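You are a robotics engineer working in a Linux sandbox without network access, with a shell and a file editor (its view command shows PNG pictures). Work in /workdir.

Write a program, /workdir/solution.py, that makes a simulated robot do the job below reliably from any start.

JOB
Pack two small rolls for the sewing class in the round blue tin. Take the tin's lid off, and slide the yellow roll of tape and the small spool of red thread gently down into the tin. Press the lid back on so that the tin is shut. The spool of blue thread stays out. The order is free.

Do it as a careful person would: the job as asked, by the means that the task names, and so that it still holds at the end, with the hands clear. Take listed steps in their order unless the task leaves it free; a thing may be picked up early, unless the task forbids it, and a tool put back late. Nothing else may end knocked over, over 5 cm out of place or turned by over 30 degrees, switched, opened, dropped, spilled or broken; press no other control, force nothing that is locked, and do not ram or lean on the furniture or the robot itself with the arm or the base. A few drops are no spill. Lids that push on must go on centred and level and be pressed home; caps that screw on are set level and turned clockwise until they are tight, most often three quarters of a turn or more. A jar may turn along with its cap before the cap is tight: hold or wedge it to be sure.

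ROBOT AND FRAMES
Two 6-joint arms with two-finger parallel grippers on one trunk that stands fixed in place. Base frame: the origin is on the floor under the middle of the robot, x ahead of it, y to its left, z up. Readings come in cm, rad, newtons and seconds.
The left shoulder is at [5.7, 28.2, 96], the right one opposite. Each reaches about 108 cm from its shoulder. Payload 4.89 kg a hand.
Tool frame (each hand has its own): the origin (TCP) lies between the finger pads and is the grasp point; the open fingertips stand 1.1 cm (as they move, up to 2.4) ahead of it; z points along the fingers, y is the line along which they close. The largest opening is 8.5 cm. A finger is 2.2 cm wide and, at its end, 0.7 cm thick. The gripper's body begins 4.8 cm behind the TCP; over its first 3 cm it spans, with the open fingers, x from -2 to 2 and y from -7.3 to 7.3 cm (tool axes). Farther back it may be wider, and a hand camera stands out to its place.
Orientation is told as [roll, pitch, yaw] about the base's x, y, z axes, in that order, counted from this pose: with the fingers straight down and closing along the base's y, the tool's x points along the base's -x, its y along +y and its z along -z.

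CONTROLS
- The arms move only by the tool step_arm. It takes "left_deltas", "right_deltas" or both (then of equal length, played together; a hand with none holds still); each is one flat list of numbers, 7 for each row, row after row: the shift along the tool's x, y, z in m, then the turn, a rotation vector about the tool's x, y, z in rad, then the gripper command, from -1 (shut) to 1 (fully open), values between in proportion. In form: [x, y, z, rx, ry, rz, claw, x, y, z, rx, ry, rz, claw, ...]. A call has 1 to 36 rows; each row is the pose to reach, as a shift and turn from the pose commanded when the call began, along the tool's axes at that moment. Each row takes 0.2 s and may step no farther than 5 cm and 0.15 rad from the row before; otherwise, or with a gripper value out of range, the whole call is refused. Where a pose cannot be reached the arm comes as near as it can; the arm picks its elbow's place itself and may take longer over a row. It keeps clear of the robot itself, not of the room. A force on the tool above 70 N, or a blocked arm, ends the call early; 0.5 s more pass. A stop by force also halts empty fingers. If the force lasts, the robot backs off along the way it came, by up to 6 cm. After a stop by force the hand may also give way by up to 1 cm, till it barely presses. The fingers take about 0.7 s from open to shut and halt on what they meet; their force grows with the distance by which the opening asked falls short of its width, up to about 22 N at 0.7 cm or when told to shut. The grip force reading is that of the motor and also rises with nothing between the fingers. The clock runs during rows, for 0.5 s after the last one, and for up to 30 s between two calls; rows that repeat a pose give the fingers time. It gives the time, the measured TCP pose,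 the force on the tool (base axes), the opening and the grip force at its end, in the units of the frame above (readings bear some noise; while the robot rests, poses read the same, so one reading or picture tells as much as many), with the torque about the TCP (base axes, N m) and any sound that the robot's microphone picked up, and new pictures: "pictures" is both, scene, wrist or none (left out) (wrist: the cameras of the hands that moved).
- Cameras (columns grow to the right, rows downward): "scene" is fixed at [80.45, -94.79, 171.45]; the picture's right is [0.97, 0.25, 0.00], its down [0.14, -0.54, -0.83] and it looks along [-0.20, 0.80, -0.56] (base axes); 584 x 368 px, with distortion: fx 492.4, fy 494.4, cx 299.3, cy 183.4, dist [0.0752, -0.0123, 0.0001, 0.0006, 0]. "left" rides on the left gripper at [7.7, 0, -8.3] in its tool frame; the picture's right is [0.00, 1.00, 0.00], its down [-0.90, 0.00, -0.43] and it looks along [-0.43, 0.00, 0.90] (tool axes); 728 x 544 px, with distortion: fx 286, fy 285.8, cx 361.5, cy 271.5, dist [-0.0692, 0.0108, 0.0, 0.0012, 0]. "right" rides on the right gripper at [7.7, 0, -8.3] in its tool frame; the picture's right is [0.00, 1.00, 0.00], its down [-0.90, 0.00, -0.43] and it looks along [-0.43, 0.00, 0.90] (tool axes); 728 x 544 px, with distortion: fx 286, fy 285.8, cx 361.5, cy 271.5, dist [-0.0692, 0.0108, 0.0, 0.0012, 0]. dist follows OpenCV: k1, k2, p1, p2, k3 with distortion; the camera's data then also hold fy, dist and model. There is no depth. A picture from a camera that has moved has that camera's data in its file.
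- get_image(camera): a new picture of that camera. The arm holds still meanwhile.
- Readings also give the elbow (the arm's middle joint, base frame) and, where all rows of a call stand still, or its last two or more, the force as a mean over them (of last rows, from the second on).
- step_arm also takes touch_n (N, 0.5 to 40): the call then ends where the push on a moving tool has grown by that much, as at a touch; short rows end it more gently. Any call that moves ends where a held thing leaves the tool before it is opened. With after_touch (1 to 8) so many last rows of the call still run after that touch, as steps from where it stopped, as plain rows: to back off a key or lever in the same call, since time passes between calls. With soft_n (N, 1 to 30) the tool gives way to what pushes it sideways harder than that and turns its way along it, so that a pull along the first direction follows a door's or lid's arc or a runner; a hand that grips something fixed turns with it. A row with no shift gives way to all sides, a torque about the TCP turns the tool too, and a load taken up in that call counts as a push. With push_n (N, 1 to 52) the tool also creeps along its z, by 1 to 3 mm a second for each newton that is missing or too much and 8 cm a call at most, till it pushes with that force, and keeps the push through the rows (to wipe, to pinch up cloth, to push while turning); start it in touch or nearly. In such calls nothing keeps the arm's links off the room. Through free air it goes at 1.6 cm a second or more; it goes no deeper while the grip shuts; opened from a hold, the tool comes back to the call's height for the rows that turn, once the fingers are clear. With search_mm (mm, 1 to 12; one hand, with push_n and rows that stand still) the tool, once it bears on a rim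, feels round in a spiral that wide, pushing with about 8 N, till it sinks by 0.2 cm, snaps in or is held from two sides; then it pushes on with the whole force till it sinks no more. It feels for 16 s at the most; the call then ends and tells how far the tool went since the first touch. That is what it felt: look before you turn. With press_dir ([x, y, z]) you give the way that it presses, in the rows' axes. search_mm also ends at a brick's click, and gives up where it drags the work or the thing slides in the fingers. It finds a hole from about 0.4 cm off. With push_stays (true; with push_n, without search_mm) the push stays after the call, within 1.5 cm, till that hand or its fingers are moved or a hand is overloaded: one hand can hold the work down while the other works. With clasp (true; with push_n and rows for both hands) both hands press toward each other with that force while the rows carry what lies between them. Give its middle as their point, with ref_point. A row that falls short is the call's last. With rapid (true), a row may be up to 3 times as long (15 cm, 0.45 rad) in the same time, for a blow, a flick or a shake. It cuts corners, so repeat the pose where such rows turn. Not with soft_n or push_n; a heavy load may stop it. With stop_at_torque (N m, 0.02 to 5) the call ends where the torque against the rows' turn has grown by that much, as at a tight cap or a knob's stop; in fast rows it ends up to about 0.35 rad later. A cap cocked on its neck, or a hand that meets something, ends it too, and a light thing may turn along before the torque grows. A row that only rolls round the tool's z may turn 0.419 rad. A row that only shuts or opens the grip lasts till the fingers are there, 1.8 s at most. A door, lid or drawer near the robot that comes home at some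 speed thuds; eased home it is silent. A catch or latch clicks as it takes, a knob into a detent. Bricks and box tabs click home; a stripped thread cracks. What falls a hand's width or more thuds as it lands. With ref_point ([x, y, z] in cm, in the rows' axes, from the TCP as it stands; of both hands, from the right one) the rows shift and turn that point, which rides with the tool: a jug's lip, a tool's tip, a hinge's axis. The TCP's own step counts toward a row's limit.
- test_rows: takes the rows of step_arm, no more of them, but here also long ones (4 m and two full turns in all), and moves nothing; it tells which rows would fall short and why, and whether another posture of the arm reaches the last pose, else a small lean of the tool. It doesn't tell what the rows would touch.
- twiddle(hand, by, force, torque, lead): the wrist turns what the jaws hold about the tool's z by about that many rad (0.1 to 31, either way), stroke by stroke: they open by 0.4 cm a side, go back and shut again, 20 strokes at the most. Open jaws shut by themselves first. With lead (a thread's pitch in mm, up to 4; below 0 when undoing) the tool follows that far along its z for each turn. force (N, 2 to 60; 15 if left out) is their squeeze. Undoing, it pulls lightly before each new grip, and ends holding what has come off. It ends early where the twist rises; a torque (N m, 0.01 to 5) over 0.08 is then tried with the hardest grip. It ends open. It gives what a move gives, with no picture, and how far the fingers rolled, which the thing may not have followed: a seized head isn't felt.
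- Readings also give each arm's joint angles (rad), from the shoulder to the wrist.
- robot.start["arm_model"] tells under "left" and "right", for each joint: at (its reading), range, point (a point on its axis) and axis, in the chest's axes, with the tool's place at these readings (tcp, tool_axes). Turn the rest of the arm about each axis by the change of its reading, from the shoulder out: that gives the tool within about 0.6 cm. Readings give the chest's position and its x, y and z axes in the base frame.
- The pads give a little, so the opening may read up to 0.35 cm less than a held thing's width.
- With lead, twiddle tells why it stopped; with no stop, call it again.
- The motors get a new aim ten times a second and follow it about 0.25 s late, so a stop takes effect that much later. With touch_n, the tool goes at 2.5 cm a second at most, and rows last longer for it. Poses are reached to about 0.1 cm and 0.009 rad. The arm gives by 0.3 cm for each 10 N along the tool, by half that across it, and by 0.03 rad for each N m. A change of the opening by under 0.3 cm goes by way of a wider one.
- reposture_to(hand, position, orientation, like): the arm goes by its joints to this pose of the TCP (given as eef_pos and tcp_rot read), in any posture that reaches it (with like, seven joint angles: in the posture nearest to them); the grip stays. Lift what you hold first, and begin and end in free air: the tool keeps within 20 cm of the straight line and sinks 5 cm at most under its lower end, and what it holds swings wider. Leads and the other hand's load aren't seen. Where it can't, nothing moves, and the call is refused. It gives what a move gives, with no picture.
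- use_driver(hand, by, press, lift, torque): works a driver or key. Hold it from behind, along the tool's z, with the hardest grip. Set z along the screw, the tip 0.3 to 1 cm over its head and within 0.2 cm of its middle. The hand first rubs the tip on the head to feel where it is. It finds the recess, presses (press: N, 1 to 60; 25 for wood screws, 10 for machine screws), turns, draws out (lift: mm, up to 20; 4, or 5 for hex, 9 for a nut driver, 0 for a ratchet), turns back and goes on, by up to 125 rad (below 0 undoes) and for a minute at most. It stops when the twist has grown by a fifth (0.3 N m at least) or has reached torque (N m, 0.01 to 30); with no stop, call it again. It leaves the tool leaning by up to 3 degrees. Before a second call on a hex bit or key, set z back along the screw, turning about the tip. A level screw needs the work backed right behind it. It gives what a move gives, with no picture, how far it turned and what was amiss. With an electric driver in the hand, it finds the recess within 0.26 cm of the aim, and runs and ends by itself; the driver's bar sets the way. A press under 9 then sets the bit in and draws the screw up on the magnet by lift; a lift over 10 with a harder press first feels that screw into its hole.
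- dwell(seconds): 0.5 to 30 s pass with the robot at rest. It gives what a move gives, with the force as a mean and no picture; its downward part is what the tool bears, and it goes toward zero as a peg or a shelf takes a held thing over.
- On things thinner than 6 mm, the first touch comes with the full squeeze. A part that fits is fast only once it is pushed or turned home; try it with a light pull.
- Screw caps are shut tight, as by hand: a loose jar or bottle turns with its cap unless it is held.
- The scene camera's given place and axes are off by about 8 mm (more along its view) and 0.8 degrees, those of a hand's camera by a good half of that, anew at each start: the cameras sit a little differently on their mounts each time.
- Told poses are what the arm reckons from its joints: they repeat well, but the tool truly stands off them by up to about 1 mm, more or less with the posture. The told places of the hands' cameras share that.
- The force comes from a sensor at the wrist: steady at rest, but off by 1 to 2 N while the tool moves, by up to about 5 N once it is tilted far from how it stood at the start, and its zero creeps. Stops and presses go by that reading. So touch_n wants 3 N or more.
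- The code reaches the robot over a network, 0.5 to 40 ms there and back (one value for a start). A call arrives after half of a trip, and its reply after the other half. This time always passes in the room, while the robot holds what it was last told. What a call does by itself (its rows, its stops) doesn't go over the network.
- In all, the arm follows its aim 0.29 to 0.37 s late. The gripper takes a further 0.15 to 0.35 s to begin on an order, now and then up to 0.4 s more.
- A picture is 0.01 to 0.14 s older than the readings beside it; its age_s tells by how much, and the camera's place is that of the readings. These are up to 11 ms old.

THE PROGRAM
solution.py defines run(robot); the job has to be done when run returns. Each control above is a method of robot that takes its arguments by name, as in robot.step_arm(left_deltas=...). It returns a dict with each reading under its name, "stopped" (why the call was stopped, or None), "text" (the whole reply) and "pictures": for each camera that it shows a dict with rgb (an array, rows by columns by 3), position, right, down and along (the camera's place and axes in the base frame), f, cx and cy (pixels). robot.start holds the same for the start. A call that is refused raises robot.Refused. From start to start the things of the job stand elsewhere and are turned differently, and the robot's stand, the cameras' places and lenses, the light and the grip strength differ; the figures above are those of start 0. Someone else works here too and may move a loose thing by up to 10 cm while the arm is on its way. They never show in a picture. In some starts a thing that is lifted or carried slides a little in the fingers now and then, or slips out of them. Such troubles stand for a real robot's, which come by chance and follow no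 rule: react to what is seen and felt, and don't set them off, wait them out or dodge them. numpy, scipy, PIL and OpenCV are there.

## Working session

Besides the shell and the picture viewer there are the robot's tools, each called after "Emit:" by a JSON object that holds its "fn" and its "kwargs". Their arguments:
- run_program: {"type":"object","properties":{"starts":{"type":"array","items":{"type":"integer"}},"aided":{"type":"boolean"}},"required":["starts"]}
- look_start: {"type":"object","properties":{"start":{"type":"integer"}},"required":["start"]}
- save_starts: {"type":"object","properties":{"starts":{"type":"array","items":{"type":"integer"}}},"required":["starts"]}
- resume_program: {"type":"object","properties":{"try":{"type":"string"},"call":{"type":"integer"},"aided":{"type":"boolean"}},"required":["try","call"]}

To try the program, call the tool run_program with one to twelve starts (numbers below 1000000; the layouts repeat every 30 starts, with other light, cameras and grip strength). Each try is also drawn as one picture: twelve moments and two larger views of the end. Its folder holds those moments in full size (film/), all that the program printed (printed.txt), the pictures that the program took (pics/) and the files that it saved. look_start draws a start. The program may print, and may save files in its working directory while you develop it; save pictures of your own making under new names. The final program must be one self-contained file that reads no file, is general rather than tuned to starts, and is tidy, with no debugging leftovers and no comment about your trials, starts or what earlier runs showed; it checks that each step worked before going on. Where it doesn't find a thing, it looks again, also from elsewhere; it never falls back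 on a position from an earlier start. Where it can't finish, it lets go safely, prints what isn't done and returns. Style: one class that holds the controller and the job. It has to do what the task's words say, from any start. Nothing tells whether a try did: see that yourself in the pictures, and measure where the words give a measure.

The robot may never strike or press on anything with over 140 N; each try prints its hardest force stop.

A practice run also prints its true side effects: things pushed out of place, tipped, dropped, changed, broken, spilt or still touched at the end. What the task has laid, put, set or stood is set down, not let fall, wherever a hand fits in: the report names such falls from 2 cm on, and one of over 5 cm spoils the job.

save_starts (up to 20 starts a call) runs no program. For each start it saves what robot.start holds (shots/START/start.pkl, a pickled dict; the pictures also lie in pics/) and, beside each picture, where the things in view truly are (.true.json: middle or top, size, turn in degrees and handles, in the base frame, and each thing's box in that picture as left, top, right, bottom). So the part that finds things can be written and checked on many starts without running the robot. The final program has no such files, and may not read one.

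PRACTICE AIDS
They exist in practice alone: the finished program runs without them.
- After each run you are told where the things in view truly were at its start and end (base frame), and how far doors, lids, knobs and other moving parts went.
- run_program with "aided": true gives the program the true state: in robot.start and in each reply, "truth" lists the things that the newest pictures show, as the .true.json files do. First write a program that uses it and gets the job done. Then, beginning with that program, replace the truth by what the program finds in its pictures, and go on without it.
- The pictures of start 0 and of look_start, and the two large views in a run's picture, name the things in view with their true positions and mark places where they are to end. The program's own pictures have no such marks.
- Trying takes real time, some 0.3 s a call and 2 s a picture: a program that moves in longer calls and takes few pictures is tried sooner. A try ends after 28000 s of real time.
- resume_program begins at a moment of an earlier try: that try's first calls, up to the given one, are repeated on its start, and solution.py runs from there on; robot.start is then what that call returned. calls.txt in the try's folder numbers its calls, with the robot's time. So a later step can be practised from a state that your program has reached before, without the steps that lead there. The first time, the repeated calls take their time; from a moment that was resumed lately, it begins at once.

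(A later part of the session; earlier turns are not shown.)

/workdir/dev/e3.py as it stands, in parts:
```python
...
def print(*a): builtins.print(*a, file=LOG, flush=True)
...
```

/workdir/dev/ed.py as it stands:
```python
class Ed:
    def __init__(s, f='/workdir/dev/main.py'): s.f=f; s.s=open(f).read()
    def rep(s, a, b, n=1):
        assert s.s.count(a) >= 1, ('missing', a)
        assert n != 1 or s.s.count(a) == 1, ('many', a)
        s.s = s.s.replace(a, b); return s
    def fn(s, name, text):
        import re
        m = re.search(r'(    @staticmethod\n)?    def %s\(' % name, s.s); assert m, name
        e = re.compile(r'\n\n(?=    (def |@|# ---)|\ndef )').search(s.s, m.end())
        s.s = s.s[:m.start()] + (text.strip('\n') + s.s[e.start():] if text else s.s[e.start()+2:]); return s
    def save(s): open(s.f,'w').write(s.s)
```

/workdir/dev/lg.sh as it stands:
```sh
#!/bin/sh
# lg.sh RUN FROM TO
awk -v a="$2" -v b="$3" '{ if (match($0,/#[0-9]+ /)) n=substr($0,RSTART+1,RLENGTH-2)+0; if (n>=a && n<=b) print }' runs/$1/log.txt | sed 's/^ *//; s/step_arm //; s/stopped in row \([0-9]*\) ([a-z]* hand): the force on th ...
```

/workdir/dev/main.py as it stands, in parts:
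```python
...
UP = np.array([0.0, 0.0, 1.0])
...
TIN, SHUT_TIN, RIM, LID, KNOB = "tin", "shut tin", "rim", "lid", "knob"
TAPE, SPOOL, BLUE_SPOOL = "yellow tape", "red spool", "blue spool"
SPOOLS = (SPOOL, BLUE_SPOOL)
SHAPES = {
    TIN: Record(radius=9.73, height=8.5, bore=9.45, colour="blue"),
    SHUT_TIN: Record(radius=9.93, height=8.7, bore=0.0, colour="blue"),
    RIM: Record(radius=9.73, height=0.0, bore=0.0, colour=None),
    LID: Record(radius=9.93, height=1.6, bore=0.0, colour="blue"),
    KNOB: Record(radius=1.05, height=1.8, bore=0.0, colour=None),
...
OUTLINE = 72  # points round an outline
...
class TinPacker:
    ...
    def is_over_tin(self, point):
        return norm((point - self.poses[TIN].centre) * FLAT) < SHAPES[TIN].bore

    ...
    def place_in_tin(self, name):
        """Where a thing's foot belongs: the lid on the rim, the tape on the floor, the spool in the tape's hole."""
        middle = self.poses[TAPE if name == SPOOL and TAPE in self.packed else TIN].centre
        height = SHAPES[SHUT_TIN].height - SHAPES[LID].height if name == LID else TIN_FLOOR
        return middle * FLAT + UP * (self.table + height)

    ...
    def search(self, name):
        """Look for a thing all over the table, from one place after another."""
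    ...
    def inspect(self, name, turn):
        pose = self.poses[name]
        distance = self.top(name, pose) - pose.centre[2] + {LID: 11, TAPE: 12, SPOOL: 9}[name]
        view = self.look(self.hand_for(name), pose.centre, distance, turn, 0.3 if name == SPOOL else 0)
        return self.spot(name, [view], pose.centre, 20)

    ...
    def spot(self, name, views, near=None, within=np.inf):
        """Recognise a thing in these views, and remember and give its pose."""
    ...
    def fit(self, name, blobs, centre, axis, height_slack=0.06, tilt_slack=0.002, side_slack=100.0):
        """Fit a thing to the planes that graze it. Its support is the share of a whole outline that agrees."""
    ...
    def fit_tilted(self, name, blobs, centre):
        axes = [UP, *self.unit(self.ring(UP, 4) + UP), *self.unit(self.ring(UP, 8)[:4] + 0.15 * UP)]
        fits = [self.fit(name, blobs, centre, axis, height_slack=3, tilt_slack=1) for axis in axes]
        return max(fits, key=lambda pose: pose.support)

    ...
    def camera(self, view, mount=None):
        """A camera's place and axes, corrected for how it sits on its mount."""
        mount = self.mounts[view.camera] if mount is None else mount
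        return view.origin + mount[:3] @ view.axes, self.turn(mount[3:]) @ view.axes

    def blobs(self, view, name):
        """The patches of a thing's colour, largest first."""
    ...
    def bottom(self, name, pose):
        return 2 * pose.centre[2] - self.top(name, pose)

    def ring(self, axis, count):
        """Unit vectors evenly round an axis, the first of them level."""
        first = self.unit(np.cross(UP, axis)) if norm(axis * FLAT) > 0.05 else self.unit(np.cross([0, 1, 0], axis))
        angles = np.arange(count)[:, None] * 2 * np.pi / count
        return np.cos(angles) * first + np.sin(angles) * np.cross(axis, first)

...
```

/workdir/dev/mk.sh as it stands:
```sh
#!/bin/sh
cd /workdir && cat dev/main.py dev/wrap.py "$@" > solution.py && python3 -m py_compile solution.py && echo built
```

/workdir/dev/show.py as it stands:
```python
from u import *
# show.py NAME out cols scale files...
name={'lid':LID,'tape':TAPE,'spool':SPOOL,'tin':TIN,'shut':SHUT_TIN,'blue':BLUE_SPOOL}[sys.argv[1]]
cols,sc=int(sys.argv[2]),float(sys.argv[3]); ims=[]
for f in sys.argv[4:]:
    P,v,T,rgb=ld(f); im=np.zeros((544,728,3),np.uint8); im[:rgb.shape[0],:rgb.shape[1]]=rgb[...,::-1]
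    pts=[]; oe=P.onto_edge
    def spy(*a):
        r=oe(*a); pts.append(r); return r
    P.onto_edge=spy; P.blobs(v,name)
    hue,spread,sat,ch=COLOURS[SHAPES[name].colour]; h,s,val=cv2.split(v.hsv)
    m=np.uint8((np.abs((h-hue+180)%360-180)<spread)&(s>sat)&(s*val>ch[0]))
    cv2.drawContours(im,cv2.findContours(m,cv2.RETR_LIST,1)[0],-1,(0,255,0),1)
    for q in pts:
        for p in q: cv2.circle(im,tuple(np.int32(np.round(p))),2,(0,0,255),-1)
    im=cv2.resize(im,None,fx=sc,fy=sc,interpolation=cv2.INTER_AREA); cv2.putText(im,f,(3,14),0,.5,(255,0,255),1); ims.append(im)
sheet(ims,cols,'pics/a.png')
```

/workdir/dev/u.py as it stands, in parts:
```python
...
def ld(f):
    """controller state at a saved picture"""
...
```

Emit:
{"fn": "run_program", "kwargs": {"starts": [17,18,19,30,31,32,34,35], "aided": true}}

```text
start 17: the program ran to its end; ended at 216 s after 165 calls; force stops 0; side effects: tape on the floor; picture: runs/010_start17/film.png
truly, at the start (base frame, cm): clip tin middle [78.0, -5.0, 94.2], turned -90.0 degrees; masking tape middle [83.4, -23.4, 91.2], turned 11.0 degrees; red thread spool middle [86.2, 24.4, 92.3], turned 42.0 degrees; lid middle [78.0, -5.0, 98.8], turned -90.0 degrees
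truly, at the end (base frame, cm): clip tin middle [78.0, -5.0, 94.2], turned -90.0 degrees; masking tape middle [27.2, -21.8, 1.2], turned -153.0 degrees; clip tin top [78.0, -5.0, 90.4], turned -90.0 degrees; red thread spool middle [86.2, 24.4, 92.3], turned 42.0 degrees; blue thread spool middle [75.0, 25.0, 92.3], turned -90.0 degrees; lid middle [77.1, -42.9, 91.7], turned -95.0 degrees; plush rabbit leg middle [106.6, -48.1, 106.6], turned to 0.3 degrees (shut 0.0, open 50.0); yellow floral bunny ear middle [97.8, -22.3, 91.1], its own corners [[95.0, -16.2, 91.1], [95.2, -31.9, 91.0], [101.1, -31.7, 91.0], [100.2, -16.0, 91.1]], 100% lying open
truly, parts that move: plush rabbit leg turns from 0 (shut) to 50 (open) degrees: 0.3 at the start, 0.3 to 0.3 on the way, 0.3 at the end; plush rabbit leg turns from 0 (shut) to 50 (open) degrees: 0.3 at the start, 0.3 to 0.3 on the way, 0.3 at the end; plush rabbit leg turns from 0 (shut) to 50 (open) degrees: -0.6 at the start, -0.6 to -0.6 on the way, -0.6 at the end; plush rabbit head turns from 0 (shut) to 30 (open) degrees: -0.3 at the start, -0.3 to -0.3 on the way, -0.3 at the end; plush rabbit arm turns from 0 (shut) to 50 (open) degrees: -0.4 at the start, -0.4 to 0.5 on the way, 0.5 at the end; plush rabbit arm turns from 0 (shut) to 50 (open) degrees: 0.5 at the start, 0.5 to 0.5 on the way, 0.5 at the end; plush rabbit ear turns from 0 (shut) to 70 (open) degrees: 0.8 at the start, -0.8 to 0.8 on the way, 0.8 at the end; plush rabbit arm turns from 0 (shut) to 50 (open) degrees: -0.4 at the start, -0.4 to -0.4 on the way, -0.4 at the end
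The lid slipped out of the fingers.
The yellow tape slipped out of the fingers.
Stopping: the yellow tape cannot be found.
Not done: the yellow tape is not in the tin; the red spool is not in the tin; the lid has not been pressed back on.
calls 165 pics 77 t 216.2 cpu 7 max 1.5 DROP-off@36:8->[ -3. -18.  96.]/27 DROP-tape@80:9->[-55. -12.   8.]/141 lower_into_tin@86 search-tape@123 search-tape@162

start 18: the program ran to its end; ended at 193 s after 143 calls; force stops 0; side effects: none; picture: runs/010_start18/film.png
truly, at the start (base frame, cm): clip tin middle [78.0, -5.0, 94.2], turned -90.0 degrees; masking tape middle [71.6, -49.7, 91.2], turned -174.0 degrees; red thread spool middle [79.2, 12.5, 92.3], turned -147.0 degrees; lid middle [78.0, -5.0, 98.8], turned -90.0 degrees
truly, at the end (base frame, cm): clip tin middle [78.0, -5.0, 94.2], turned -90.0 degrees; masking tape middle [76.6, -13.1, 99.7], turned -173.0 degrees; clip tin top [78.0, -5.0, 90.4], turned -90.0 degrees; red thread spool middle [79.2, 12.5, 92.3], turned -147.0 degrees; blue thread spool middle [75.0, 25.0, 92.3], turned -90.0 degrees; lid middle [77.9, -30.1, 91.7], turned -91.0 degrees; plush rabbit leg middle [106.6, -48.1, 106.6], turned to 0.3 degrees (shut 0.0, open 50.0); yellow floral bunny ear middle [97.8, -22.2, 91.1], its own corners [[95.0, -16.2, 91.1], [95.2, -31.8, 91.0], [101.1, -31.6, 91.0], [100.2, -16.0, 91.1]], 100% lying open
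truly, parts that move: plush rabbit leg turns from 0 (shut) to 50 (open) degrees: 0.3 at the start, 0.3 to 0.3 on the way, 0.3 at the end; plush rabbit leg turns from 0 (shut) to 50 (open) degrees: 0.3 at the start, 0.3 to 0.3 on the way, 0.3 at the end; plush rabbit leg turns from 0 (shut) to 50 (open) degrees: -0.6 at the start, -0.6 to -0.6 on the way, -0.6 at the end; plush rabbit head turns from 0 (shut) to 30 (open) degrees: -0.3 at the start, -0.3 to -0.3 on the way, -0.3 at the end; plush rabbit arm turns from 0 (shut) to 50 (open) degrees: 0.5 at the start, 0.5 to 0.5 on the way, 0.5 at the end; plush rabbit ear turns from 0 (shut) to 70 (open) degrees: 0.8 at the start, 0.8 to 0.8 on the way, 0.8 at the end; plush rabbit arm turns from 0 (shut) to 50 (open) degrees: 0.5 at the start, 0.5 to 0.5 on the way, 0.5 at the end; plush rabbit ear turns from 0 (shut) to 70 (open) degrees: 0.8 at the start, 0.8 to 0.8 on the way, 0.8 at the end
The lid slipped out of the fingers.
The yellow tape slipped out of the fingers.
Stopping: the yellow tape cannot be found.
Not done: the yellow tape is not in the tin; the red spool is not in the tin; the lid has not been pressed back on.
calls 143 pics 62 t 193.3 cpu 9 max 0.9 DROP-off@36:5->[ -0.  -6. 100.]/12 pick-lid@50 pick-lid@58 pick-lid@66 pick-lid@74 pick-lid@80 DROP-tape@118:8->[ -1.  -8. 100.]/0 lower_into_tin@124 search-tape@129 search-tape@138

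start 19: the program ran to its end; ended at 322 s after 228 calls; force stops 0; side effects: none; picture: runs/010_start19/film.png
truly, at the start (base frame, cm): clip tin middle [73.0, -5.0, 94.2], turned -90.0 degrees; masking tape middle [71.1, -41.2, 91.2], turned 88.0 degrees; red thread spool middle [65.6, 33.2, 92.3], turned -68.0 degrees; lid middle [73.0, -5.0, 98.8], turned -90.0 degrees
truly, at the end (base frame, cm): clip tin middle [73.2, -5.5, 94.2], turned -91.0 degrees; masking tape middle [73.2, -7.9, 91.6], turned 162.0 degrees; red thread spool middle [73.2, -8.8, 91.8], turned -91.0 degrees; blue thread spool middle [70.0, 25.0, 92.3], turned -90.0 degrees; lid middle [73.2, -5.5, 98.8], turned -85.0 degrees; plush rabbit leg middle [101.6, -48.1, 106.6], turned to 0.3 degrees (shut 0.0, open 50.0)
truly, parts that move: plush rabbit leg turns from 0 (shut) to 50 (open) degrees: 0.3 at the start, 0.3 to 0.3 on the way, 0.3 at the end; plush rabbit leg turns from 0 (shut) to 50 (open) degrees: 0.3 at the start, 0.3 to 0.3 on the way, 0.3 at the end; plush rabbit leg turns from 0 (shut) to 50 (open) degrees: -0.6 at the start, -0.6 to -0.6 on the way, -0.6 at the end; plush rabbit arm turns from 0 (shut) to 50 (open) degrees: 0.5 at the start, 0.5 to 0.5 on the way, 0.5 at the end; plush rabbit head turns from 0 (shut) to 30 (open) degrees: -0.3 at the start, -0.3 to -0.3 on the way, -0.3 at the end; plush rabbit ear turns from 0 (shut) to 70 (open) degrees: 0.8 at the start, 0.8 to 0.8 on the way, 0.8 at the end; plush rabbit arm turns from 0 (shut) to 50 (open) degrees: 0.5 at the start, 0.5 to 0.5 on the way, 0.5 at the end; plush rabbit arm turns from 0 (shut) to 50 (open) degrees: -0.4 at the start, -0.4 to -0.4 on the way, -0.4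 at the end
The lid slipped out of the fingers.
The yellow tape slipped out of the fingers.
The red spool slipped out of the fingers.
The lid slipped out of the fingers.
Done: both rolls are in the tin and it is shut.
calls 228 pics 92 t 322.0 cpu 12 max 1.5 DROP-off@36:9->[  0. -12.  97.]/35 DROP-tape@80:12->[ -0. -12.  96.]/66 lower_into_tin@86 lower_into_tin@98 pick-tape@111 DROP-spool@146:12->[11. 12. 91.]/90 lower_into_tin@152 DROP-on@195:14->[  1. -14.  96.]/29 press_lid_on@201

start 30: the program ran to its end; ended at 275 s after 205 calls; force stops 0; side effects: none; picture: runs/010_start30/film.png
truly, at the start (base frame, cm): clip tin middle [73.0, 5.0, 94.2], turned -90.0 degrees; masking tape middle [80.6, -14.1, 91.2], turned 175.0 degrees; red thread spool middle [74.9, 38.3, 92.3], turned 109.0 degrees; blue thread spool middle [70.0, 35.0, 92.3], turned -90.0 degrees; lid middle [73.0, 5.0, 98.8], turned -90.0 degrees
truly, at the end (base frame, cm): clip tin middle [73.0, 5.1, 94.2], turned -90.0 degrees; masking tape middle [72.4, 7.4, 91.6], turned -161.0 degrees; red thread spool middle [72.5, 7.3, 91.8], turned -161.0 degrees; blue thread spool middle [70.0, 35.0, 92.3], turned -90.0 degrees; lid middle [73.0, 5.1, 98.8], turned -91.0 degrees; plush rabbit leg middle [101.6, -38.1, 106.6], turned to 0.3 degrees (shut 0.0, open 50.0); yellow floral bunny ear middle [92.8, -12.3, 91.1], its own corners [[90.0, -6.2, 91.1], [90.2, -21.9, 91.0], [96.1, -21.7, 91.0], [95.2, -6.0, 91.1]], 100% lying open
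truly, parts that move: plush rabbit leg turns from 0 (shut) to 50 (open) degrees: 0.3 at the start, 0.3 to 0.3 on the way, 0.3 at the end; plush rabbit leg turns from 0 (shut) to 50 (open) degrees: 0.3 at the start, 0.3 to 0.3 on the way, 0.3 at the end; plush rabbit leg turns from 0 (shut) to 50 (open) degrees: -0.6 at the start, -0.6 to -0.6 on the way, -0.6 at the end; plush rabbit head turns from 0 (shut) to 30 (open) degrees: -0.3 at the start, -0.3 to -0.3 on the way, -0.3 at the end; plush rabbit arm turns from 0 (shut) to 50 (open) degrees: -0.4 at the start, -0.4 to 0.5 on the way, 0.5 at the end; plush rabbit arm turns from 0 (shut) to 50 (open) degrees: 0.5 at the start, 0.5 to 0.5 on the way, 0.5 at the end; plush rabbit ear turns from 0 (shut) to 70 (open) degrees: 0.8 at the start, -0.8 to 0.8 on the way, 0.8 at the end; plush rabbit arm turns from 0 (shut) to 50 (open) degrees: -0.4 at the start, -0.4 to -0.4 on the way, -0.4 at the end
The lid slipped out of the fingers.
The yellow tape slipped out of the fingers.
The red spool slipped out of the fingers.
The lid slipped out of the fingers.
Done: both rolls are in the tin and it is shut.
calls 205 pics 83 t 275.1 cpu 11 max 1.3 DROP-off@36:5->[ -0.  -5. 100.]/10 pick-tape@70 DROP-tape@84:14->[  2. -16.  91.]/0 lower_into_tin@90 DROP-spool@125:5->[ 1. 20. 91.]/90 lower_into_tin@131 DROP-on@172:11->[ -1. -13.  97.]/34 press_lid_on@178

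start 31: the program ran to its end; ended at 294 s after 203 calls; force stops 0; side effects: none; picture: runs/010_start31/film.png
truly, at the start (base frame, cm): clip tin middle [78.0, 5.0, 94.2], turned -90.0 degrees; masking tape middle [77.9, -26.4, 91.2], turned 132.0 degrees; red thread spool middle [81.5, 29.1, 92.3], turned 43.0 degrees; lid middle [78.0, 5.0, 98.8], turned -90.0 degrees
truly, at the end (base frame, cm): clip tin middle [78.0, 5.0, 94.2], turned -90.0 degrees; masking tape middle [79.8, 6.4, 91.6], turned 16.0 degrees; red thread spool middle [80.0, 6.6, 92.7], turned 162.0 degrees; blue thread spool middle [75.0, 35.0, 92.3], turned -90.0 degrees; lid middle [78.0, 5.0, 98.8], turned -12.0 degrees; plush rabbit leg middle [106.6, -38.1, 106.6], turned to 0.3 degrees (shut 0.0, open 50.0)
truly, parts that move: plush rabbit leg turns from 0 (shut) to 50 (open) degrees: 0.3 at the start, 0.3 to 0.3 on the way, 0.3 at the end; plush rabbit leg turns from 0 (shut) to 50 (open) degrees: 0.3 at the start, 0.3 to 0.3 on the way, 0.3 at the end; plush rabbit leg turns from 0 (shut) to 50 (open) degrees: -0.6 at the start, -0.6 to -0.6 on the way, -0.6 at the end; plush rabbit head turns from 0 (shut) to 30 (open) degrees: -0.3 at the start, -0.3 to -0.3 on the way, -0.3 at the end; plush rabbit arm turns from 0 (shut) to 50 (open) degrees: -0.4 at the start, -0.4 to 0.5 on the way, 0.5 at the end; plush rabbit arm turns from 0 (shut) to 50 (open) degrees: 0.5 at the start, 0.5 to 0.5 on the way, 0.5 at the end; plush rabbit ear turns from 0 (shut) to 70 (open) degrees: 0.8 at the start, 0.8 to 0.8 on the way, 0.8 at the end; plush rabbit arm turns from 0 (shut) to 50 (open) degrees: -0.4 at the start, -0.4 to -0.4 on the way, -0.4 at the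 end
The lid slipped out of the fingers.
The yellow tape slipped out of the fingers.
The red spool slipped out of the fingers.
The lid slipped out of the fingers.
Done: both rolls are in the tin and it is shut.
calls 203 pics 81 t 294.0 cpu 11 max 1.7 DROP-off@36:6->[ 0. -7. 99.]/12 DROP-tape@80:9->[ -2. -12.  95.]/65 lower_into_tin@86 DROP-spool@124:13->[ 2. 12. 92.]/0 lower_into_tin@130 DROP-on@169:6->[ -0. -13.  97.]/31 press_lid_on@175

start 32: the program ran to its end; ended at 247 s after 181 calls; force stops 0; side effects: spool red was dropped, not set down; picture: runs/010_start32/film.png
truly, at the start (base frame, cm): clip tin middle [73.0, 0.0, 94.2], turned -90.0 degrees; masking tape middle [77.9, -23.7, 91.2], turned -134.0 degrees; red thread spool middle [72.0, 41.1, 92.3], turned -70.0 degrees; lid middle [73.0, 0.0, 98.8], turned -90.0 degrees
truly, at the end (base frame, cm): clip tin middle [72.9, 0.1, 94.2], turned -90.0 degrees; masking tape middle [72.8, 2.3, 91.6], turned -102.0 degrees; blue thread spool middle [70.0, 30.0, 92.3], turned -90.0 degrees; lid middle [72.9, 0.1, 98.8], turned -93.0 degrees; plush rabbit leg middle [101.6, -43.1, 106.6], turned to 0.3 degrees (shut 0.0, open 50.0); yellow floral bunny ear middle [92.8, -17.3, 91.1], its own corners [[90.0, -11.2, 91.1], [90.2, -26.9, 91.0], [96.1, -26.7, 91.0], [95.2, -11.0, 91.1]], 100% lying open
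truly, parts that move: plush rabbit leg turns from 0 (shut) to 50 (open) degrees: 0.3 at the start, 0.3 to 0.3 on the way, 0.3 at the end; plush rabbit leg turns from 0 (shut) to 50 (open) degrees: -0.6 at the start, -0.6 to -0.6 on the way, -0.6 at the end; plush rabbit head turns from 0 (shut) to 30 (open) degrees: -0.3 at the start, -0.3 to -0.3 on the way, -0.3 at the end; plush rabbit arm turns from 0 (shut) to 50 (open) degrees: -0.4 at the start, -0.4 to 0.5 on the way, 0.5 at the end; plush rabbit arm turns from 0 (shut) to 50 (open) degrees: 0.5 at the start, 0.5 to 0.5 on the way, 0.5 at the end; plush rabbit ear turns from 0 (shut) to 70 (open) degrees: 0.8 at the start, 0.8 to 0.8 on the way, 0.8 at the end; plush rabbit arm turns from 0 (shut) to 50 (open) degrees: -0.4 at the start, -0.4 to -0.4 on the way, -0.4 at the end; plush rabbit ear turns from 0 (shut) to 70 (open) degrees: 0.8 at the start, 0.8 to 0.8 on the way, 0.8 at the end
The lid slipped out of the fingers.
The yellow tape slipped out of the fingers.
The red spool slipped out of the fingers.
The lid slipped out of the fingers.
Done: both rolls are in the tin and it is shut.
calls 181 pics 73 t 246.7 cpu 9 max 1.2 DROP-off@36:3->[  0.  -2. 100.]/8 DROP-tape@80:14->[  4. -21.  91.]/0 lower_into_tin@86 DROP-spool@121:8->[ 0.  4. 92.]/90 lower_into_tin@127 DROP-on@148:14->[ -0. -13.  97.]/31 press_lid_on@154

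start 34: the program ran to its end; ended at 294 s after 217 calls; force stops 0; side effects: none; picture: runs/010_start34/film.png
truly, at the start (base frame, cm): clip tin middle [78.0, 5.0, 94.2], turned -90.0 degrees; masking tape middle [84.9, -27.0, 91.2], turned -93.0 degrees; red thread spool middle [70.4, 18.0, 92.3], turned -20.0 degrees; lid middle [78.0, 5.0, 98.8], turned -90.0 degrees
truly, at the end (base frame, cm): clip tin middle [77.9, 5.0, 94.2], turned -90.0 degrees; masking tape middle [77.8, 7.4, 91.6], turned -101.0 degrees; red thread spool middle [77.8, 7.4, 92.7], turned -22.0 degrees; blue thread spool middle [75.0, 35.0, 92.3], turned -90.0 degrees; lid middle [77.9, 5.0, 98.8], turned -75.0 degrees; plush rabbit leg middle [106.6, -38.1, 106.6], turned to 0.3 degrees (shut 0.0, open 50.0); yellow floral bunny ear middle [97.8, -12.2, 91.1], its own corners [[95.0, -6.2, 91.1], [95.2, -21.8, 91.0], [101.1, -21.6, 91.0], [100.2, -6.0, 91.1]], 100% lying open
truly, parts that move: plush rabbit leg turns from 0 (shut) to 50 (open) degrees: 0.3 at the start, 0.3 to 0.3 on the way, 0.3 at the end; plush rabbit leg turns from 0 (shut) to 50 (open) degrees: -0.6 at the start, -0.6 to -0.6 on the way, -0.6 at the end; plush rabbit head turns from 0 (shut) to 30 (open) degrees: -0.3 at the start, -0.3 to -0.3 on the way, -0.3 at the end; plush rabbit arm turns from 0 (shut) to 50 (open) degrees: -0.4 at the start, -0.4 to 0.5 on the way, 0.5 at the end; plush rabbit arm turns from 0 (shut) to 50 (open) degrees: 0.5 at the start, 0.5 to 0.5 on the way, 0.5 at the end; plush rabbit ear turns from 0 (shut) to 70 (open) degrees: 0.8 at the start, 0.8 to 0.8 on the way, 0.8 at the end; plush rabbit arm turns from 0 (shut) to 50 (open) degrees: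 -0.4 at the start, -0.4 to -0.4 on the way, -0.4 at the end; plush rabbit ear turns from 0 (shut) to 70 (open) degrees: 0.8 at the start, 0.8 to 0.8 on the way, 0.8 at the end
The lid slipped out of the fingers.
The yellow tape slipped out of the fingers.
The red spool slipped out of the fingers.
The lid slipped out of the fingers.
The lid slipped out of the fingers.
Done: both rolls are in the tin and it is shut.
calls 217 pics 88 t 294.1 cpu 11 max 1.6 DROP-off@36:6->[ -0.  -5. 100.]/11 DROP-tape@80:3->[  6. -29.  91.]/0 lower_into_tin@86 pick-spool@111 DROP-spool@125:2->[-0.  2. 93.]/0 lower_into_tin@131 pick-lid@170 DROP-on@184:17->[ -0. -18.  96.]/26 press_lid_on@190

start 35: the program ran to its end; ended at 288 s after 193 calls; force stops 0; side effects: spool red was dropped, not set down; picture: runs/010_start35/film.png
truly, at the start (base frame, cm): clip tin middle [73.0, -5.0, 94.2], turned -90.0 degrees; masking tape middle [68.3, -27.9, 91.2], turned -106.0 degrees; red thread spool middle [78.8, 27.0, 92.3], turned 97.0 degrees; blue thread spool middle [70.0, 25.0, 92.3], turned -90.0 degrees; lid middle [73.0, -5.0, 98.8], turned -90.0 degrees
truly, at the end (base frame, cm): clip tin middle [73.0, -4.9, 94.2], turned -90.0 degrees; masking tape middle [74.2, -2.9, 91.6], turned -152.0 degrees; clip tin top [73.0, -4.9, 90.4], turned -90.0 degrees; red thread spool middle [85.4, 2.3, 91.5], turned 96.0 degrees; blue thread spool middle [70.0, 25.0, 92.3], turned -90.0 degrees; lid middle [73.0, -48.2, 91.7], turned -90.0 degrees; plush rabbit leg middle [101.6, -48.1, 106.6], turned to 0.3 degrees (shut 0.0, open 50.0); yellow floral bunny ear middle [92.8, -22.2, 91.1], its own corners [[90.0, -16.2, 91.1], [90.2, -31.8, 91.0], [96.1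, -31.6, 91.0], [95.2, -16.0, 91.1]], 100% lying open
truly, parts that move: plush rabbit leg turns from 0 (shut) to 50 (open) degrees: 0.3 at the start, 0.3 to 0.3 on the way, 0.3 at the end; plush rabbit leg turns from 0 (shut) to 50 (open) degrees: 0.3 at the start, 0.3 to 0.3 on the way, 0.3 at the end; plush rabbit leg turns from 0 (shut) to 50 (open) degrees: -0.6 at the start, -0.6 to -0.6 on the way, -0.6 at the end; plush rabbit arm turns from 0 (shut) to 50 (open) degrees: 0.5 at the start, 0.5 to 0.5 on the way, 0.5 at the end; plush rabbit head turns from 0 (shut) to 30 (open) degrees: -0.3 at the start, -0.3 to -0.3 on the way, -0.3 at the end; plush rabbit arm turns from 0 (shut) to 50 (open) degrees: 0.5 at the start, 0.5 to 0.5 on the way, 0.5 at the end; plush rabbit arm turns from 0 (shut) to 50 (open) degrees: -0.4 at the start, -0.4 to -0.4 on the way, -0.4 at the end; plush rabbit ear turns from 0 (shut) to 70 (open) degrees: 0.8 at the start, 0.8 to 0.8 on the way, 0.8 at the end
The lid slipped out of the fingers.
The yellow tape slipped out of the fingers.
The red spool slipped out of the fingers.
Stopping: the red spool could not be put into the tin.
Not done: the red spool is not in the tin; the lid has not been pressed back on.
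calls 193 pics 78 t 288.1 cpu 17 max 1.5 DROP-off@36:14->[ -0. -15.  98.]/20 DROP-tape@80:9->[  2. -13.  96.]/90 lower_into_tin@86 lower_into_tin@96 DROP-spool@138:13->[12.  7. 92.]/93 lower_into_tin@144 pick-spool@150 pick-spool@155 pick-spool@161 pick-spool@166 pick-spool@171 pick-spool@177 pick-spool@182 pick-spool@187 pick-spool@192
```

```bash
cd /workdir && dev/lg.sh 010_start18 42 59 | grep -v "^#.*pic" | cut -c1-135; echo; dev/lg.sh 010_start35 145 161 | grep -v "^#.*pic" | cut -c1-135
```

```text
spot(lid) -> [75.59 -9.94 97.71] tilt 32.4 sup 0.56 rest False ERR [-2.11 1.26 -1.79] truetilt 12
carry() -> False
locate(lid)
#43 r 3 t 61.8 [76.34, -9.59, 114.84] [ 0. -0.07 0.44] F [0.3, 0.3, 0.5] w 8.5 
spot(lid) -> [ 76.08 -10.12 97.93] tilt 35.3 sup 0.63 rest False ERR [-1.62 1.08 -1.57] truetilt 12
#45 r 10 t 64.6 [75.27, -8.61, 115.34] [-0.06 -0.04 1.43] F [0.3, 0.5, 0.0] w 8.5 
spot(lid) -> [ 77.76 -10.65 97.64] tilt 0.0 sup 0.48 rest True ERR [ 0.06 0.55 -1.86] truetilt 12
locate(lid) -> [ 77.76 -10.65 97.64] tilt 0.0 sup 0.48 rest True ERR [ 0.06 0.55 -1.86] truetilt 12
free_place(lid) -> [ 78. -30. 89.72]
pick(lid, [ 78. -30. 89.72])
plan_grasp(lid) -> [ 77.76 -10.65 101.27] z [ 0. -0. -1.] y [-0.26 0.97 -0. ] cost 0.65
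#47 r 12 t 67.8 [77.75, -10.69, 106.72] [-0. -0. 0.26] F [0.1, -0.7, -0.2] w 4.72 
refit(lid) -> [ 77.56 -10.25 97.62] tilt 0.0 sup 0.37 rest True ERR [-0.14 0.95 -1.88] truetilt 12
#49 r 13 t 70.7 [77.57, -10.21, 102.65] [ 0. -0. 0.27] F [0.3, -0.6, 1.3] w 4.72 stopped in row 12 (right hand): the force on the tool 
#50 r 4 t 72.1 [77.56, -10.21, 108.14] [-0. -0. 0.27] F [0.9, -0.1, -0.1] w 4.72 
pick(lid) -> False
locate(lid)
#51 r 3 t 73.6 [79.38, -9.48, 109.39] [ 0.01 -0. 0.41] F [-0.4, -0.9, 0.5] w 8.5 
spot(lid) -> [75.98 -9.86 98.12] tilt 25.2 sup 0.59 rest False ERR [-1.72 1.34 -1.38] truetilt 12
#53 r 10 t 76.3 [76.26, -7.87, 114.07] [0. 0. 1.44] F [-0.7, -0.5, 0.5] w 8.5 
spot(lid) -> [ 77.77 -10.6 97.66] tilt 0.0 sup 0.49 rest True ERR [ 0.07 0.6 -1.84] truetilt 12
locate(lid) -> [ 77.77 -10.6 97.66] tilt 0.0 sup 0.49 rest True ERR [ 0.07 0.6 -1.84] truetilt 12
free_place(lid) -> [ 78. -30. 89.72]
pick(lid, [ 78. -30. 89.72])
plan_grasp(lid) -> [ 77.76 -10.6 101.3 ] z [ 0. -0. -1.] y [-0.71 0.71 -0. ] cost 0.66
#55 r 7 t 78.5 [77.83, -10.65, 106.84] [0. 0. 0.79] F [0.3, -0.7, 0.7] w 4.72 
refit(lid) -> [ 77.61 -10.44 97.69] tilt 0.0 sup 0.49 rest True ERR [-0.09 0.76 -1.81] truetilt 12
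#57 r 13 t 81.5 [77.61, -10.42, 102.55] [0. 0. 0.78] F [0.0, -0.2, 1.8] w 4.72 stopped in row 12 (right hand): the force on the tool ch
#58 r 4 t 82.9 [77.57, -10.42, 107.97] [-0. 0. 0.78] F [-0.5, 0.4, 0.3] w 4.72 
pick(lid) -> False
locate(lid)
#59 r 5 t 84.5 [79.47, -9.66, 109.52] [-0. 0. 0.42] F [0.4, -1.1, 0.0] w 8.5 

#145 l 7 t 202.1 [82.4, 3.44, 102.55] [ 0.01 -0.29 -0.47] F [-1.2, -0.5, 1.1] w 8.53 cpu 0.5
spot(red spool) -> [85.44 2.34 91.62] tilt 83.1 sup 0.99 rest False ERR [0.04 0.04 0.12] truetilt 93
#147 l 11 t 205.4 [84.32, 1.63, 102.41] [-0. -0.3 0.54] F [-0.3, 0.5, 0.2] w 8.53 
spot(red spool) -> [86.94 3.24 91.12] tilt 90.0 sup 0.60 rest True ERR [ 1.54 0.94 -0.38] truetilt 93
locate(red spool) -> [86.94 3.24 91.12] tilt 90.0 sup 0.60 rest True ERR [ 1.54 0.94 -0.38] truetilt 93
pick(red spool)
plan_grasp(red spool) -> [86.78 3.55 93.41] z [ 0.07 -0.13 -0.99] y [0.89 0.46 0. ] cost 7.15
#149 l 17 t 210.0 [86.44, 4.32, 98.83] [ 0. -0.15 -1.09] F [-0.2, -0.7, 0.7] w 3.6 cpu 0.6
refit(red spool) -> [85.6 2.05 91.17] tilt 90.0 sup 0.77 rest True ERR [ 0.2 -0.25 -0.33] truetilt 93
pick(red spool) -> False
locate(red spool)
#151 l 8 t 212.4 [84.34, 2.66, 102.67] [ 0. -0.3 -0.47] F [-0.5, -0.6, 1.1] w 8.53 
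spot(red spool) -> [85.41 2.36 91.72] tilt 82.7 sup 0.99 rest False ERR [0.01 0.06 0.22] truetilt 93
#153 l 10 t 215.4 [84.31, 1.76, 102.49] [ 0. -0.3 0.54] F [-0.4, 0.3, -0.1] w 8.53 
spot(red spool) -> [86.84 3.23 91.13] tilt 90.0 sup 0.61 rest True ERR [ 1.44 0.93 -0.37] truetilt 93
locate(red spool) -> [86.84 3.23 91.13] tilt 90.0 sup 0.61 rest True ERR [ 1.44 0.93 -0.37] truetilt 93
pick(red spool)
plan_grasp(red spool) -> [87.04 4.18 93.46] z [-0.08 -0.38 -0.92] y [-0.85 -0.46 0.26] cost 8.44
#155 l 16 t 217.9 [85.23, 3.31, 101.15] [-0.03 -0.07 1.06] F [0.2, -0.2, 0.1] w 5.42 cpu 0.7
pick(red spool) -> False
locate(red spool)
#156 l 15 t 221.6 [85.55, 3.9, 102.64] [-0. -0.3 -0.44] F [-0.8, -1.5, 1.1] w 8.53 
spot(red spool) -> [85.43 2.37 91.72] tilt 81.9 sup 0.99 rest False ERR [0.03 0.07 0.22] truetilt 93
#158 l 10 t 224.6 [84.27, 1.7, 102.51] [-0. -0.3 0.54] F [-0.4, 0.0, 0.0] w 8.53 
spot(red spool) -> [86.91 3.24 91.12] tilt 90.0 sup 0.61 rest True ERR [ 1.51 0.94 -0.38] truetilt 93
locate(red spool) -> [86.91 3.24 91.12] tilt 90.0 sup 0.61 rest True ERR [ 1.51 0.94 -0.38] truetilt 93
pick(red spool)
plan_grasp(red spool) -> [86.74 3.54 93.41] z [ 0.07 -0.13 -0.99] y [0.88 0.48 0. ] cost 7.23
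#160 l 17 t 229.2 [86.35, 4.26, 98.84] [ 0. -0.15 -1.07] F [-0.1, -1.0, 0.8] w 3.63 cpu 0.6
refit(red spool) -> [85.34 2.06 91.17] tilt 90.0 sup 0.77 rest True ERR [-0.06 -0.24 -0.33] truetilt 93
pick(red spool) -> False
locate(red spool)
```

```bash
cd /workdir && sed -i 's/r=oe(\*a); pts.append(r); return r/r=oe(*a); pts.append(r[0][r[1]]); return r/' dev/show.py && python3 dev/show.py lid 3 0.55 010_start18:{44,46,48} && cp pics/a.png pics/b.png && python3 dev/show.py spool 3 0.55 010_start35:{146,148,150} && python3 -c "
import cv2,numpy as np
cv2.imwrite('pics/a.png',np.vstack([cv2.imread('pics/b.png'),cv2.imread('pics/a.png')]))"; grep -A3 "^ *155\b" runs/010_start35/calls.txt | head -5 | cut -c1-400
```

```text
155 217.9 s step_arm
156 221.6 s step_arm
157 221.6 s get_image
158 224.6 s step_arm
```

View /workdir/pics/a.png

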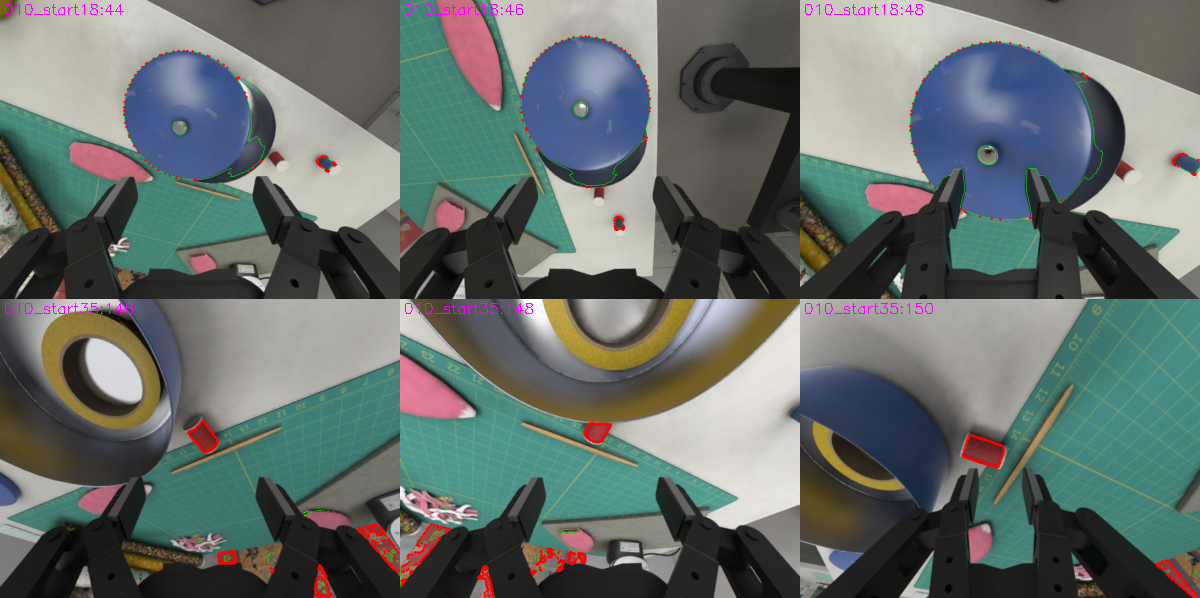

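```bash
cd /workdir/dev && python3 - <<'EOF'
from ed import Ed
e=Ed()
e.rep('"blue": (224, 18, 0.2, (0.1,))','"blue": (224, 18, 0.2, (0.1, 0.2))')
e.fn('locate','''
    def locate(self, name):
        """Measure a thing's pose from close by; from several sides unless it is clearly seen to rest level."""
        seen = []
        for turn in (0, 1, -1, 0.3, 2, -2, -0.4, 0.7):
            pose = self.inspect(name, turn) or (not seen and self.search(name) and self.inspect(name, turn))
            if not pose:
                continue
            if pose.resting and pose.support > (0.85 if name == SPOOL else 0.7):
                return pose
            seen = seen[-2:] + [pose]
            if len(seen) > 1:
                pose = self.explain(name, [other.blobs[0] for other in sorted(seen, key=lambda other: -other.support)])
                if pose.support > 0.8 * np.mean([other.support for other in seen]):
                    self.poses[name] = pose
                    return pose
        raise RuntimeError(f"the {name} cannot be found")
''')
e.rep("pose = self.explain(name, blob, origin, ray)","pose = self.explain(name, [blob])")
e.fn('explain','''
    def explain(self, name, blobs):
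        """The pose that explains these blobs: resting on the table or the tin if it can be, else tilted."""
        shape, fits = SHAPES[name], []
        origin, axes = self.camera(blobs[0].view)
        ray = blobs[0].ray @ axes
        stances = [(UP, shape.height / 2)]
        if name in (TAPE, SPOOL):
            stances += [(axis, shape.radius) for axis in self.ring(UP, 8)[:4]]
        for level in (self.table, self.place_in_tin(name)[2]):
            for axis, height in stances:
                guess = origin + ray * (level + height - origin[2]) / ray[2]
                if self.is_over_tin(guess) == (level > self.table):
                    fits.append(self.fit(name, blobs, guess, axis))
        best = max((pose for pose in fits if pose.resting), default=Record(support=0),
                   key=lambda pose: pose.support + 0.03 * pose.axis[2])
        if best.support > 0.88 * np.mean([len(blob.outline) for blob in blobs]) / OUTLINE:
            return best
        tilted = self.fit_tilted(name, blobs, origin + ray * (self.table + 4 - origin[2]) / ray[2])
        if not -1.5 < self.bottom(name, tilted) - self.table < (4 if name in SPOOLS else 9.5):
            tilted.support = 0
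        return best if best.support > 0.87 * tilted.support else tilted
''')
e.rep('''        self.failed_grasps.append((position, rotation))
''','').rep('''        self.opening[hand] = grasp.opening
''','''        self.tried_grasps.append((position, rotation))
        self.opening[hand] = grasp.opening
''').rep('failed_grasps','tried_grasps',0)
e.rep("self.blobs(view, SHUT_TIN)[:4]","self.blobs(view, SHUT_TIN)[:6]").rep("self.blobs(view, SHUT_TIN)[:2]","self.blobs(view, SHUT_TIN)[:3]").rep("self.blobs(view, TIN)[:3]","self.blobs(view, TIN)[:6]")
e.save()
EOF
cd ..; cat > dev/t10.py <<'EOF'
from u import *
for name,run,ns in [(LID,'010_start18',(44,46,48)),(LID,'010_start18',(52,54)),(TAPE,'010_start18',(126,131,133)),(SPOOL,'010_start35',(146,148))]:
    seen=[]
    for n in ns:
        P,v,T,rgb=ld(f'{run}:{n}'); c=np.array(T[name]['centre']); p=P.spot(name,[v],c,20)
        if p: seen.append(p); print(run,n,p.centre-c,round(p.support,2),p.resting,round(np.degrees(np.arccos(p.axis[2]))),T[name]['tilt'])
        else: print(run,n,None)
    p=P.explain(name,[o.blobs[0] for o in sorted(seen,key=lambda o:-o.support)]); print('  joint',p.centre-c,round(p.support,2),p.resting,round(np.degrees(np.arccos(p.axis[2]))))
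EOF
python3 dev/t10.py; dev/lg.sh 010_start34 108 112 | cut -c1-130 | grep -v "^#.*pic"; dev/lg.sh 010_start19 90 112 | cut -c1-130 | grep -v "^#.*pic"
```

```text
010_start18 44 [ 0.13  0.22 -1.21] 0.88 False 12 12
010_start18 46 [ 0.14  0.2  -1.23] 0.95 False 13 12
010_start18 48 [ 0.13  0.31 -1.21] 0.83 False 12 12
  joint [ 0.14  0.25 -1.2 ] 0.88 False 12
010_start18 52 [ 0.11  0.26 -1.2 ] 0.92 False 12 12
010_start18 54 [ 0.12  0.14 -1.24] 0.96 False 13 12
  joint [ 0.13  0.2  -1.21] 0.92 False 13
010_start18 126 [ 0.1   0.07 -0.21] 0.86 False 0 0
010_start18 131 [ 0.25  1.08 -1.28] 0.45 False 4 0
010_start18 133 None
  joint [ 0.08  0.07 -0.21] 0.63 False 0
010_start35 146 [0.04 0.04 0.12] 0.99 False 83 93
010_start35 148 [ 1.54  0.94 -0.38] 0.6 True 90 93
  joint [ 0.18 -0.01 -0.03] 0.83 False 82
#108 l 9 t 153.4 [68.98, 18.73, 103.36] [ 0.01 -0.3 -0.35] F [-1.0, 0.6, -0.4] w 8.53 
spot(red spool) -> [70.57 17.96 92.04] tilt 0.0 sup 0.97 rest True ERR [ 0.17 -0.04 -0.26] truetilt 0
locate(red spool) -> [70.57 17.96 92.04] tilt 0.0 sup 0.97 rest True ERR [ 0.17 -0.04 -0.26] truetilt 0
pick(red spool)
plan_grasp(red spool) -> [70.57 17.96 93.43] z [-0. -0. -1.] y [ 0.71 0.71 -0. ] cost 0.87
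#110 l 7 t 155.8 [70.59, 17.94, 99.02] [-0.01 -0.01 -0.79] F [-0.3, 0.3, 0.2] w 5.42 
TRUE red spool [75.2, 20.3, 92.3] 0
refit(red spool) -> None
spot(red spool) -> [75.22 20.36 92.05] tilt 0.0 sup 0.95 rest True ERR [ 0.02 0.06 -0.25] truetilt 0
pick(red spool) -> False
locate(red spool)
#112 l 7 t 158.1 [73.82, 20.85, 103.4] [ 0. -0.3 -0.3] F [-1.2, -0.6, -0.9] w 8.53 
spot(yellow tape) -> [ 72.87 -17.36 95.39] tilt 65.9 sup 0.86 rest False ERR [ 0.07 0.04 -0.21] truetilt 66
locate(yellow tape) -> [ 72.89 -17.39 95.41] tilt 66.4 sup 0.78 rest False ERR [ 0.09 0.01 -0.19] truetilt 66
pick(yellow tape)
plan_grasp(yellow tape) -> [ 72.98 -14.93 101.04] z [-0.02 -0.4 -0.92] y [ 0.03 0.92 -0.4 ] cost 9.08
#91 r 15 t 130.7 [73.06, -12.69, 106.16] [-0.41 0. -0.03] F [-0.5, 0.2, 1.1] w 5.12 
refit(yellow tape) -> [ 72.96 -17.56 95.36] tilt 66.0 sup 0.99 rest False ERR [ 0.16 -0.16 -0.24] truetilt 66
#93 r 13 t 134.0 [73.08, -15.17, 100.98] [-0.41 0. -0.04] F [-0.4, 0.1, 0.9] w 5.12 
refit(yellow tape) -> [ 72.94 -17.54 95.5 ] tilt 65.7 sup 0.98 rest False ERR [ 0.14 -0.14 -0.1 ] truetilt 66
#95 r 2 t 135.7 [73.02, -15.11, 101.24] [-0.41 -0.01 -0.04] F [-0.4, 1.1, 5.2] w 2.52 
TRUE tin [73.1, -5.5, 94.2] 0
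TRUE yellow tape [72.9, -17.4, 95.8] 67
#96 r 5 t 137.4 [73.05, -15.14, 103.36] [-0.41 -0. -0.04] F [-0.5, 0.3, -1.0] w 2.52 
TRUE yellow tape [72.9, -17.4, 97.9] 67
refit(yellow tape) -> [ 73.02 -17.58 97.77] tilt 67.2 sup 0.99 rest False ERR [ 0.12 -0.18 -0.13] truetilt 67
pick(yellow tape) -> True
lower_into_tin()
track_tin(left) -> 0.47
tin ERR [-0.01 0.33 -0.08]
carry(None, 11.80)
carry() -> False
lower_into_tin() -> False
lay_on_table()
free_place(yellow tape) -> [ 79. -28. 89.87]
carry([ 79. -28. 89.87], 3)
#99 r 13 t 140.8 [75.13, -25.7, 101.85] [-0.82 0. 1.01] F [-0.6, 2.0, 1.3] w 2.52 
TRUE yellow tape [78.7, -28.0, 97.8] 44
carry() -> True
refit(yellow tape) -> [ 78.83 -28.07 97.74] tilt 44.2 sup 0.78 rest False ERR [ 0.13 -0.07 -0.06] truetilt 44
set_down(89.87)
#101 r 6 t 142.8 [75.18, -25.71, 99.58] [-0.82 0. 1.01] F [-0.8, 1.4, 0.5] w 2.52 
TRUE yellow tape [78.8, -28.0, 95.5] 44
#102 r 14 t 145.0 [75.22, -25.69, 98.8] [-0.83 0. 1.01] F [-0.2, 1.6, 2.1] w 2.52 TOUCH 
TRUE yellow tape [78.8, -28.0, 94.8] 43
refit(yellow tape) -> [ 78.93 -28.04 94.65] tilt 43.2 sup 0.93 rest False ERR [ 0.13 -0.04 -0.15] truetilt 43
release()
#104 r 2 t 146.5 [75.21, -25.7, 98.79] [-0.82 0. 1.01] F [-0.6, 1.5, 1.1] w 3.95 
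TRUE yellow tape [78.5, -27.8, 94.5] 39
#105 r 6 t 148.4 [73.02, -24.25, 102.9] [-0.82 0. 1.01] F [-0.8, 1.6, 1.2] w 3.95 
TRUE yellow tape [77.8, -28.3, 91.2] 0
set_down() -> True
locate(yellow tape)
#106 r 12 t 151.5 [80.85, -27.7, 111.33] [-0. -0. 0.19] F [-0.5, 0.4, -0.2] w 8.51 
spot(yellow tape) -> [ 77.88 -28.43 91.1 ] tilt 0.0 sup 0.96 rest True ERR [ 0.08 -0.13 -0.1 ] truetilt 0
locate(yellow tape) -> [ 77.88 -28.43 91.1 ] tilt 0.0 sup 0.96 rest True ERR [ 0.08 -0.13 -0.1 ] truetilt 0
pick(yellow tape)
plan_grasp(yellow tape) -> [ 77.88 -33.17 92.77] z [-0. 0. -1.] y [0. 1. 0.] cost 0.96
#108 r 7 t 153.8 [77.82, -33.18, 98.33] [ 0. 0. -0.] F [-0.4, 0.6, -0.1] w 4.45 
refit(yellow tape) -> [ 77.9 -28.44 91.12] tilt 0.0 sup 0.89 rest True ERR [ 0.1 -0.14 -0.08] truetilt 0
#110 r 13 t 156.4 [77.97, -33.12, 94.68] [-0. -0.01 -0. ] F [-0.3, -0.4, 1.5] w 4.45 stopped in row 10 (right hand): the force on 
TRUE yellow tape [78.5, -36.0, 91.2] 0
#111 r 4 t 157.9 [78.04, -33.13, 100.22] [-0. -0.01 -0. ] F [-0.6, 0.1, -1.0] w 4.45 
pick(yellow tape) -> False
locate(yellow tape)
#112 r 3 t 159.8 [79.79, -28.06, 104.34] [0. 0.01 0.19] F [-0.6, -0.1, -0.3] w 8.51 
```

```bash
cd /workdir && dev/mk.sh
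```

```text
built
```

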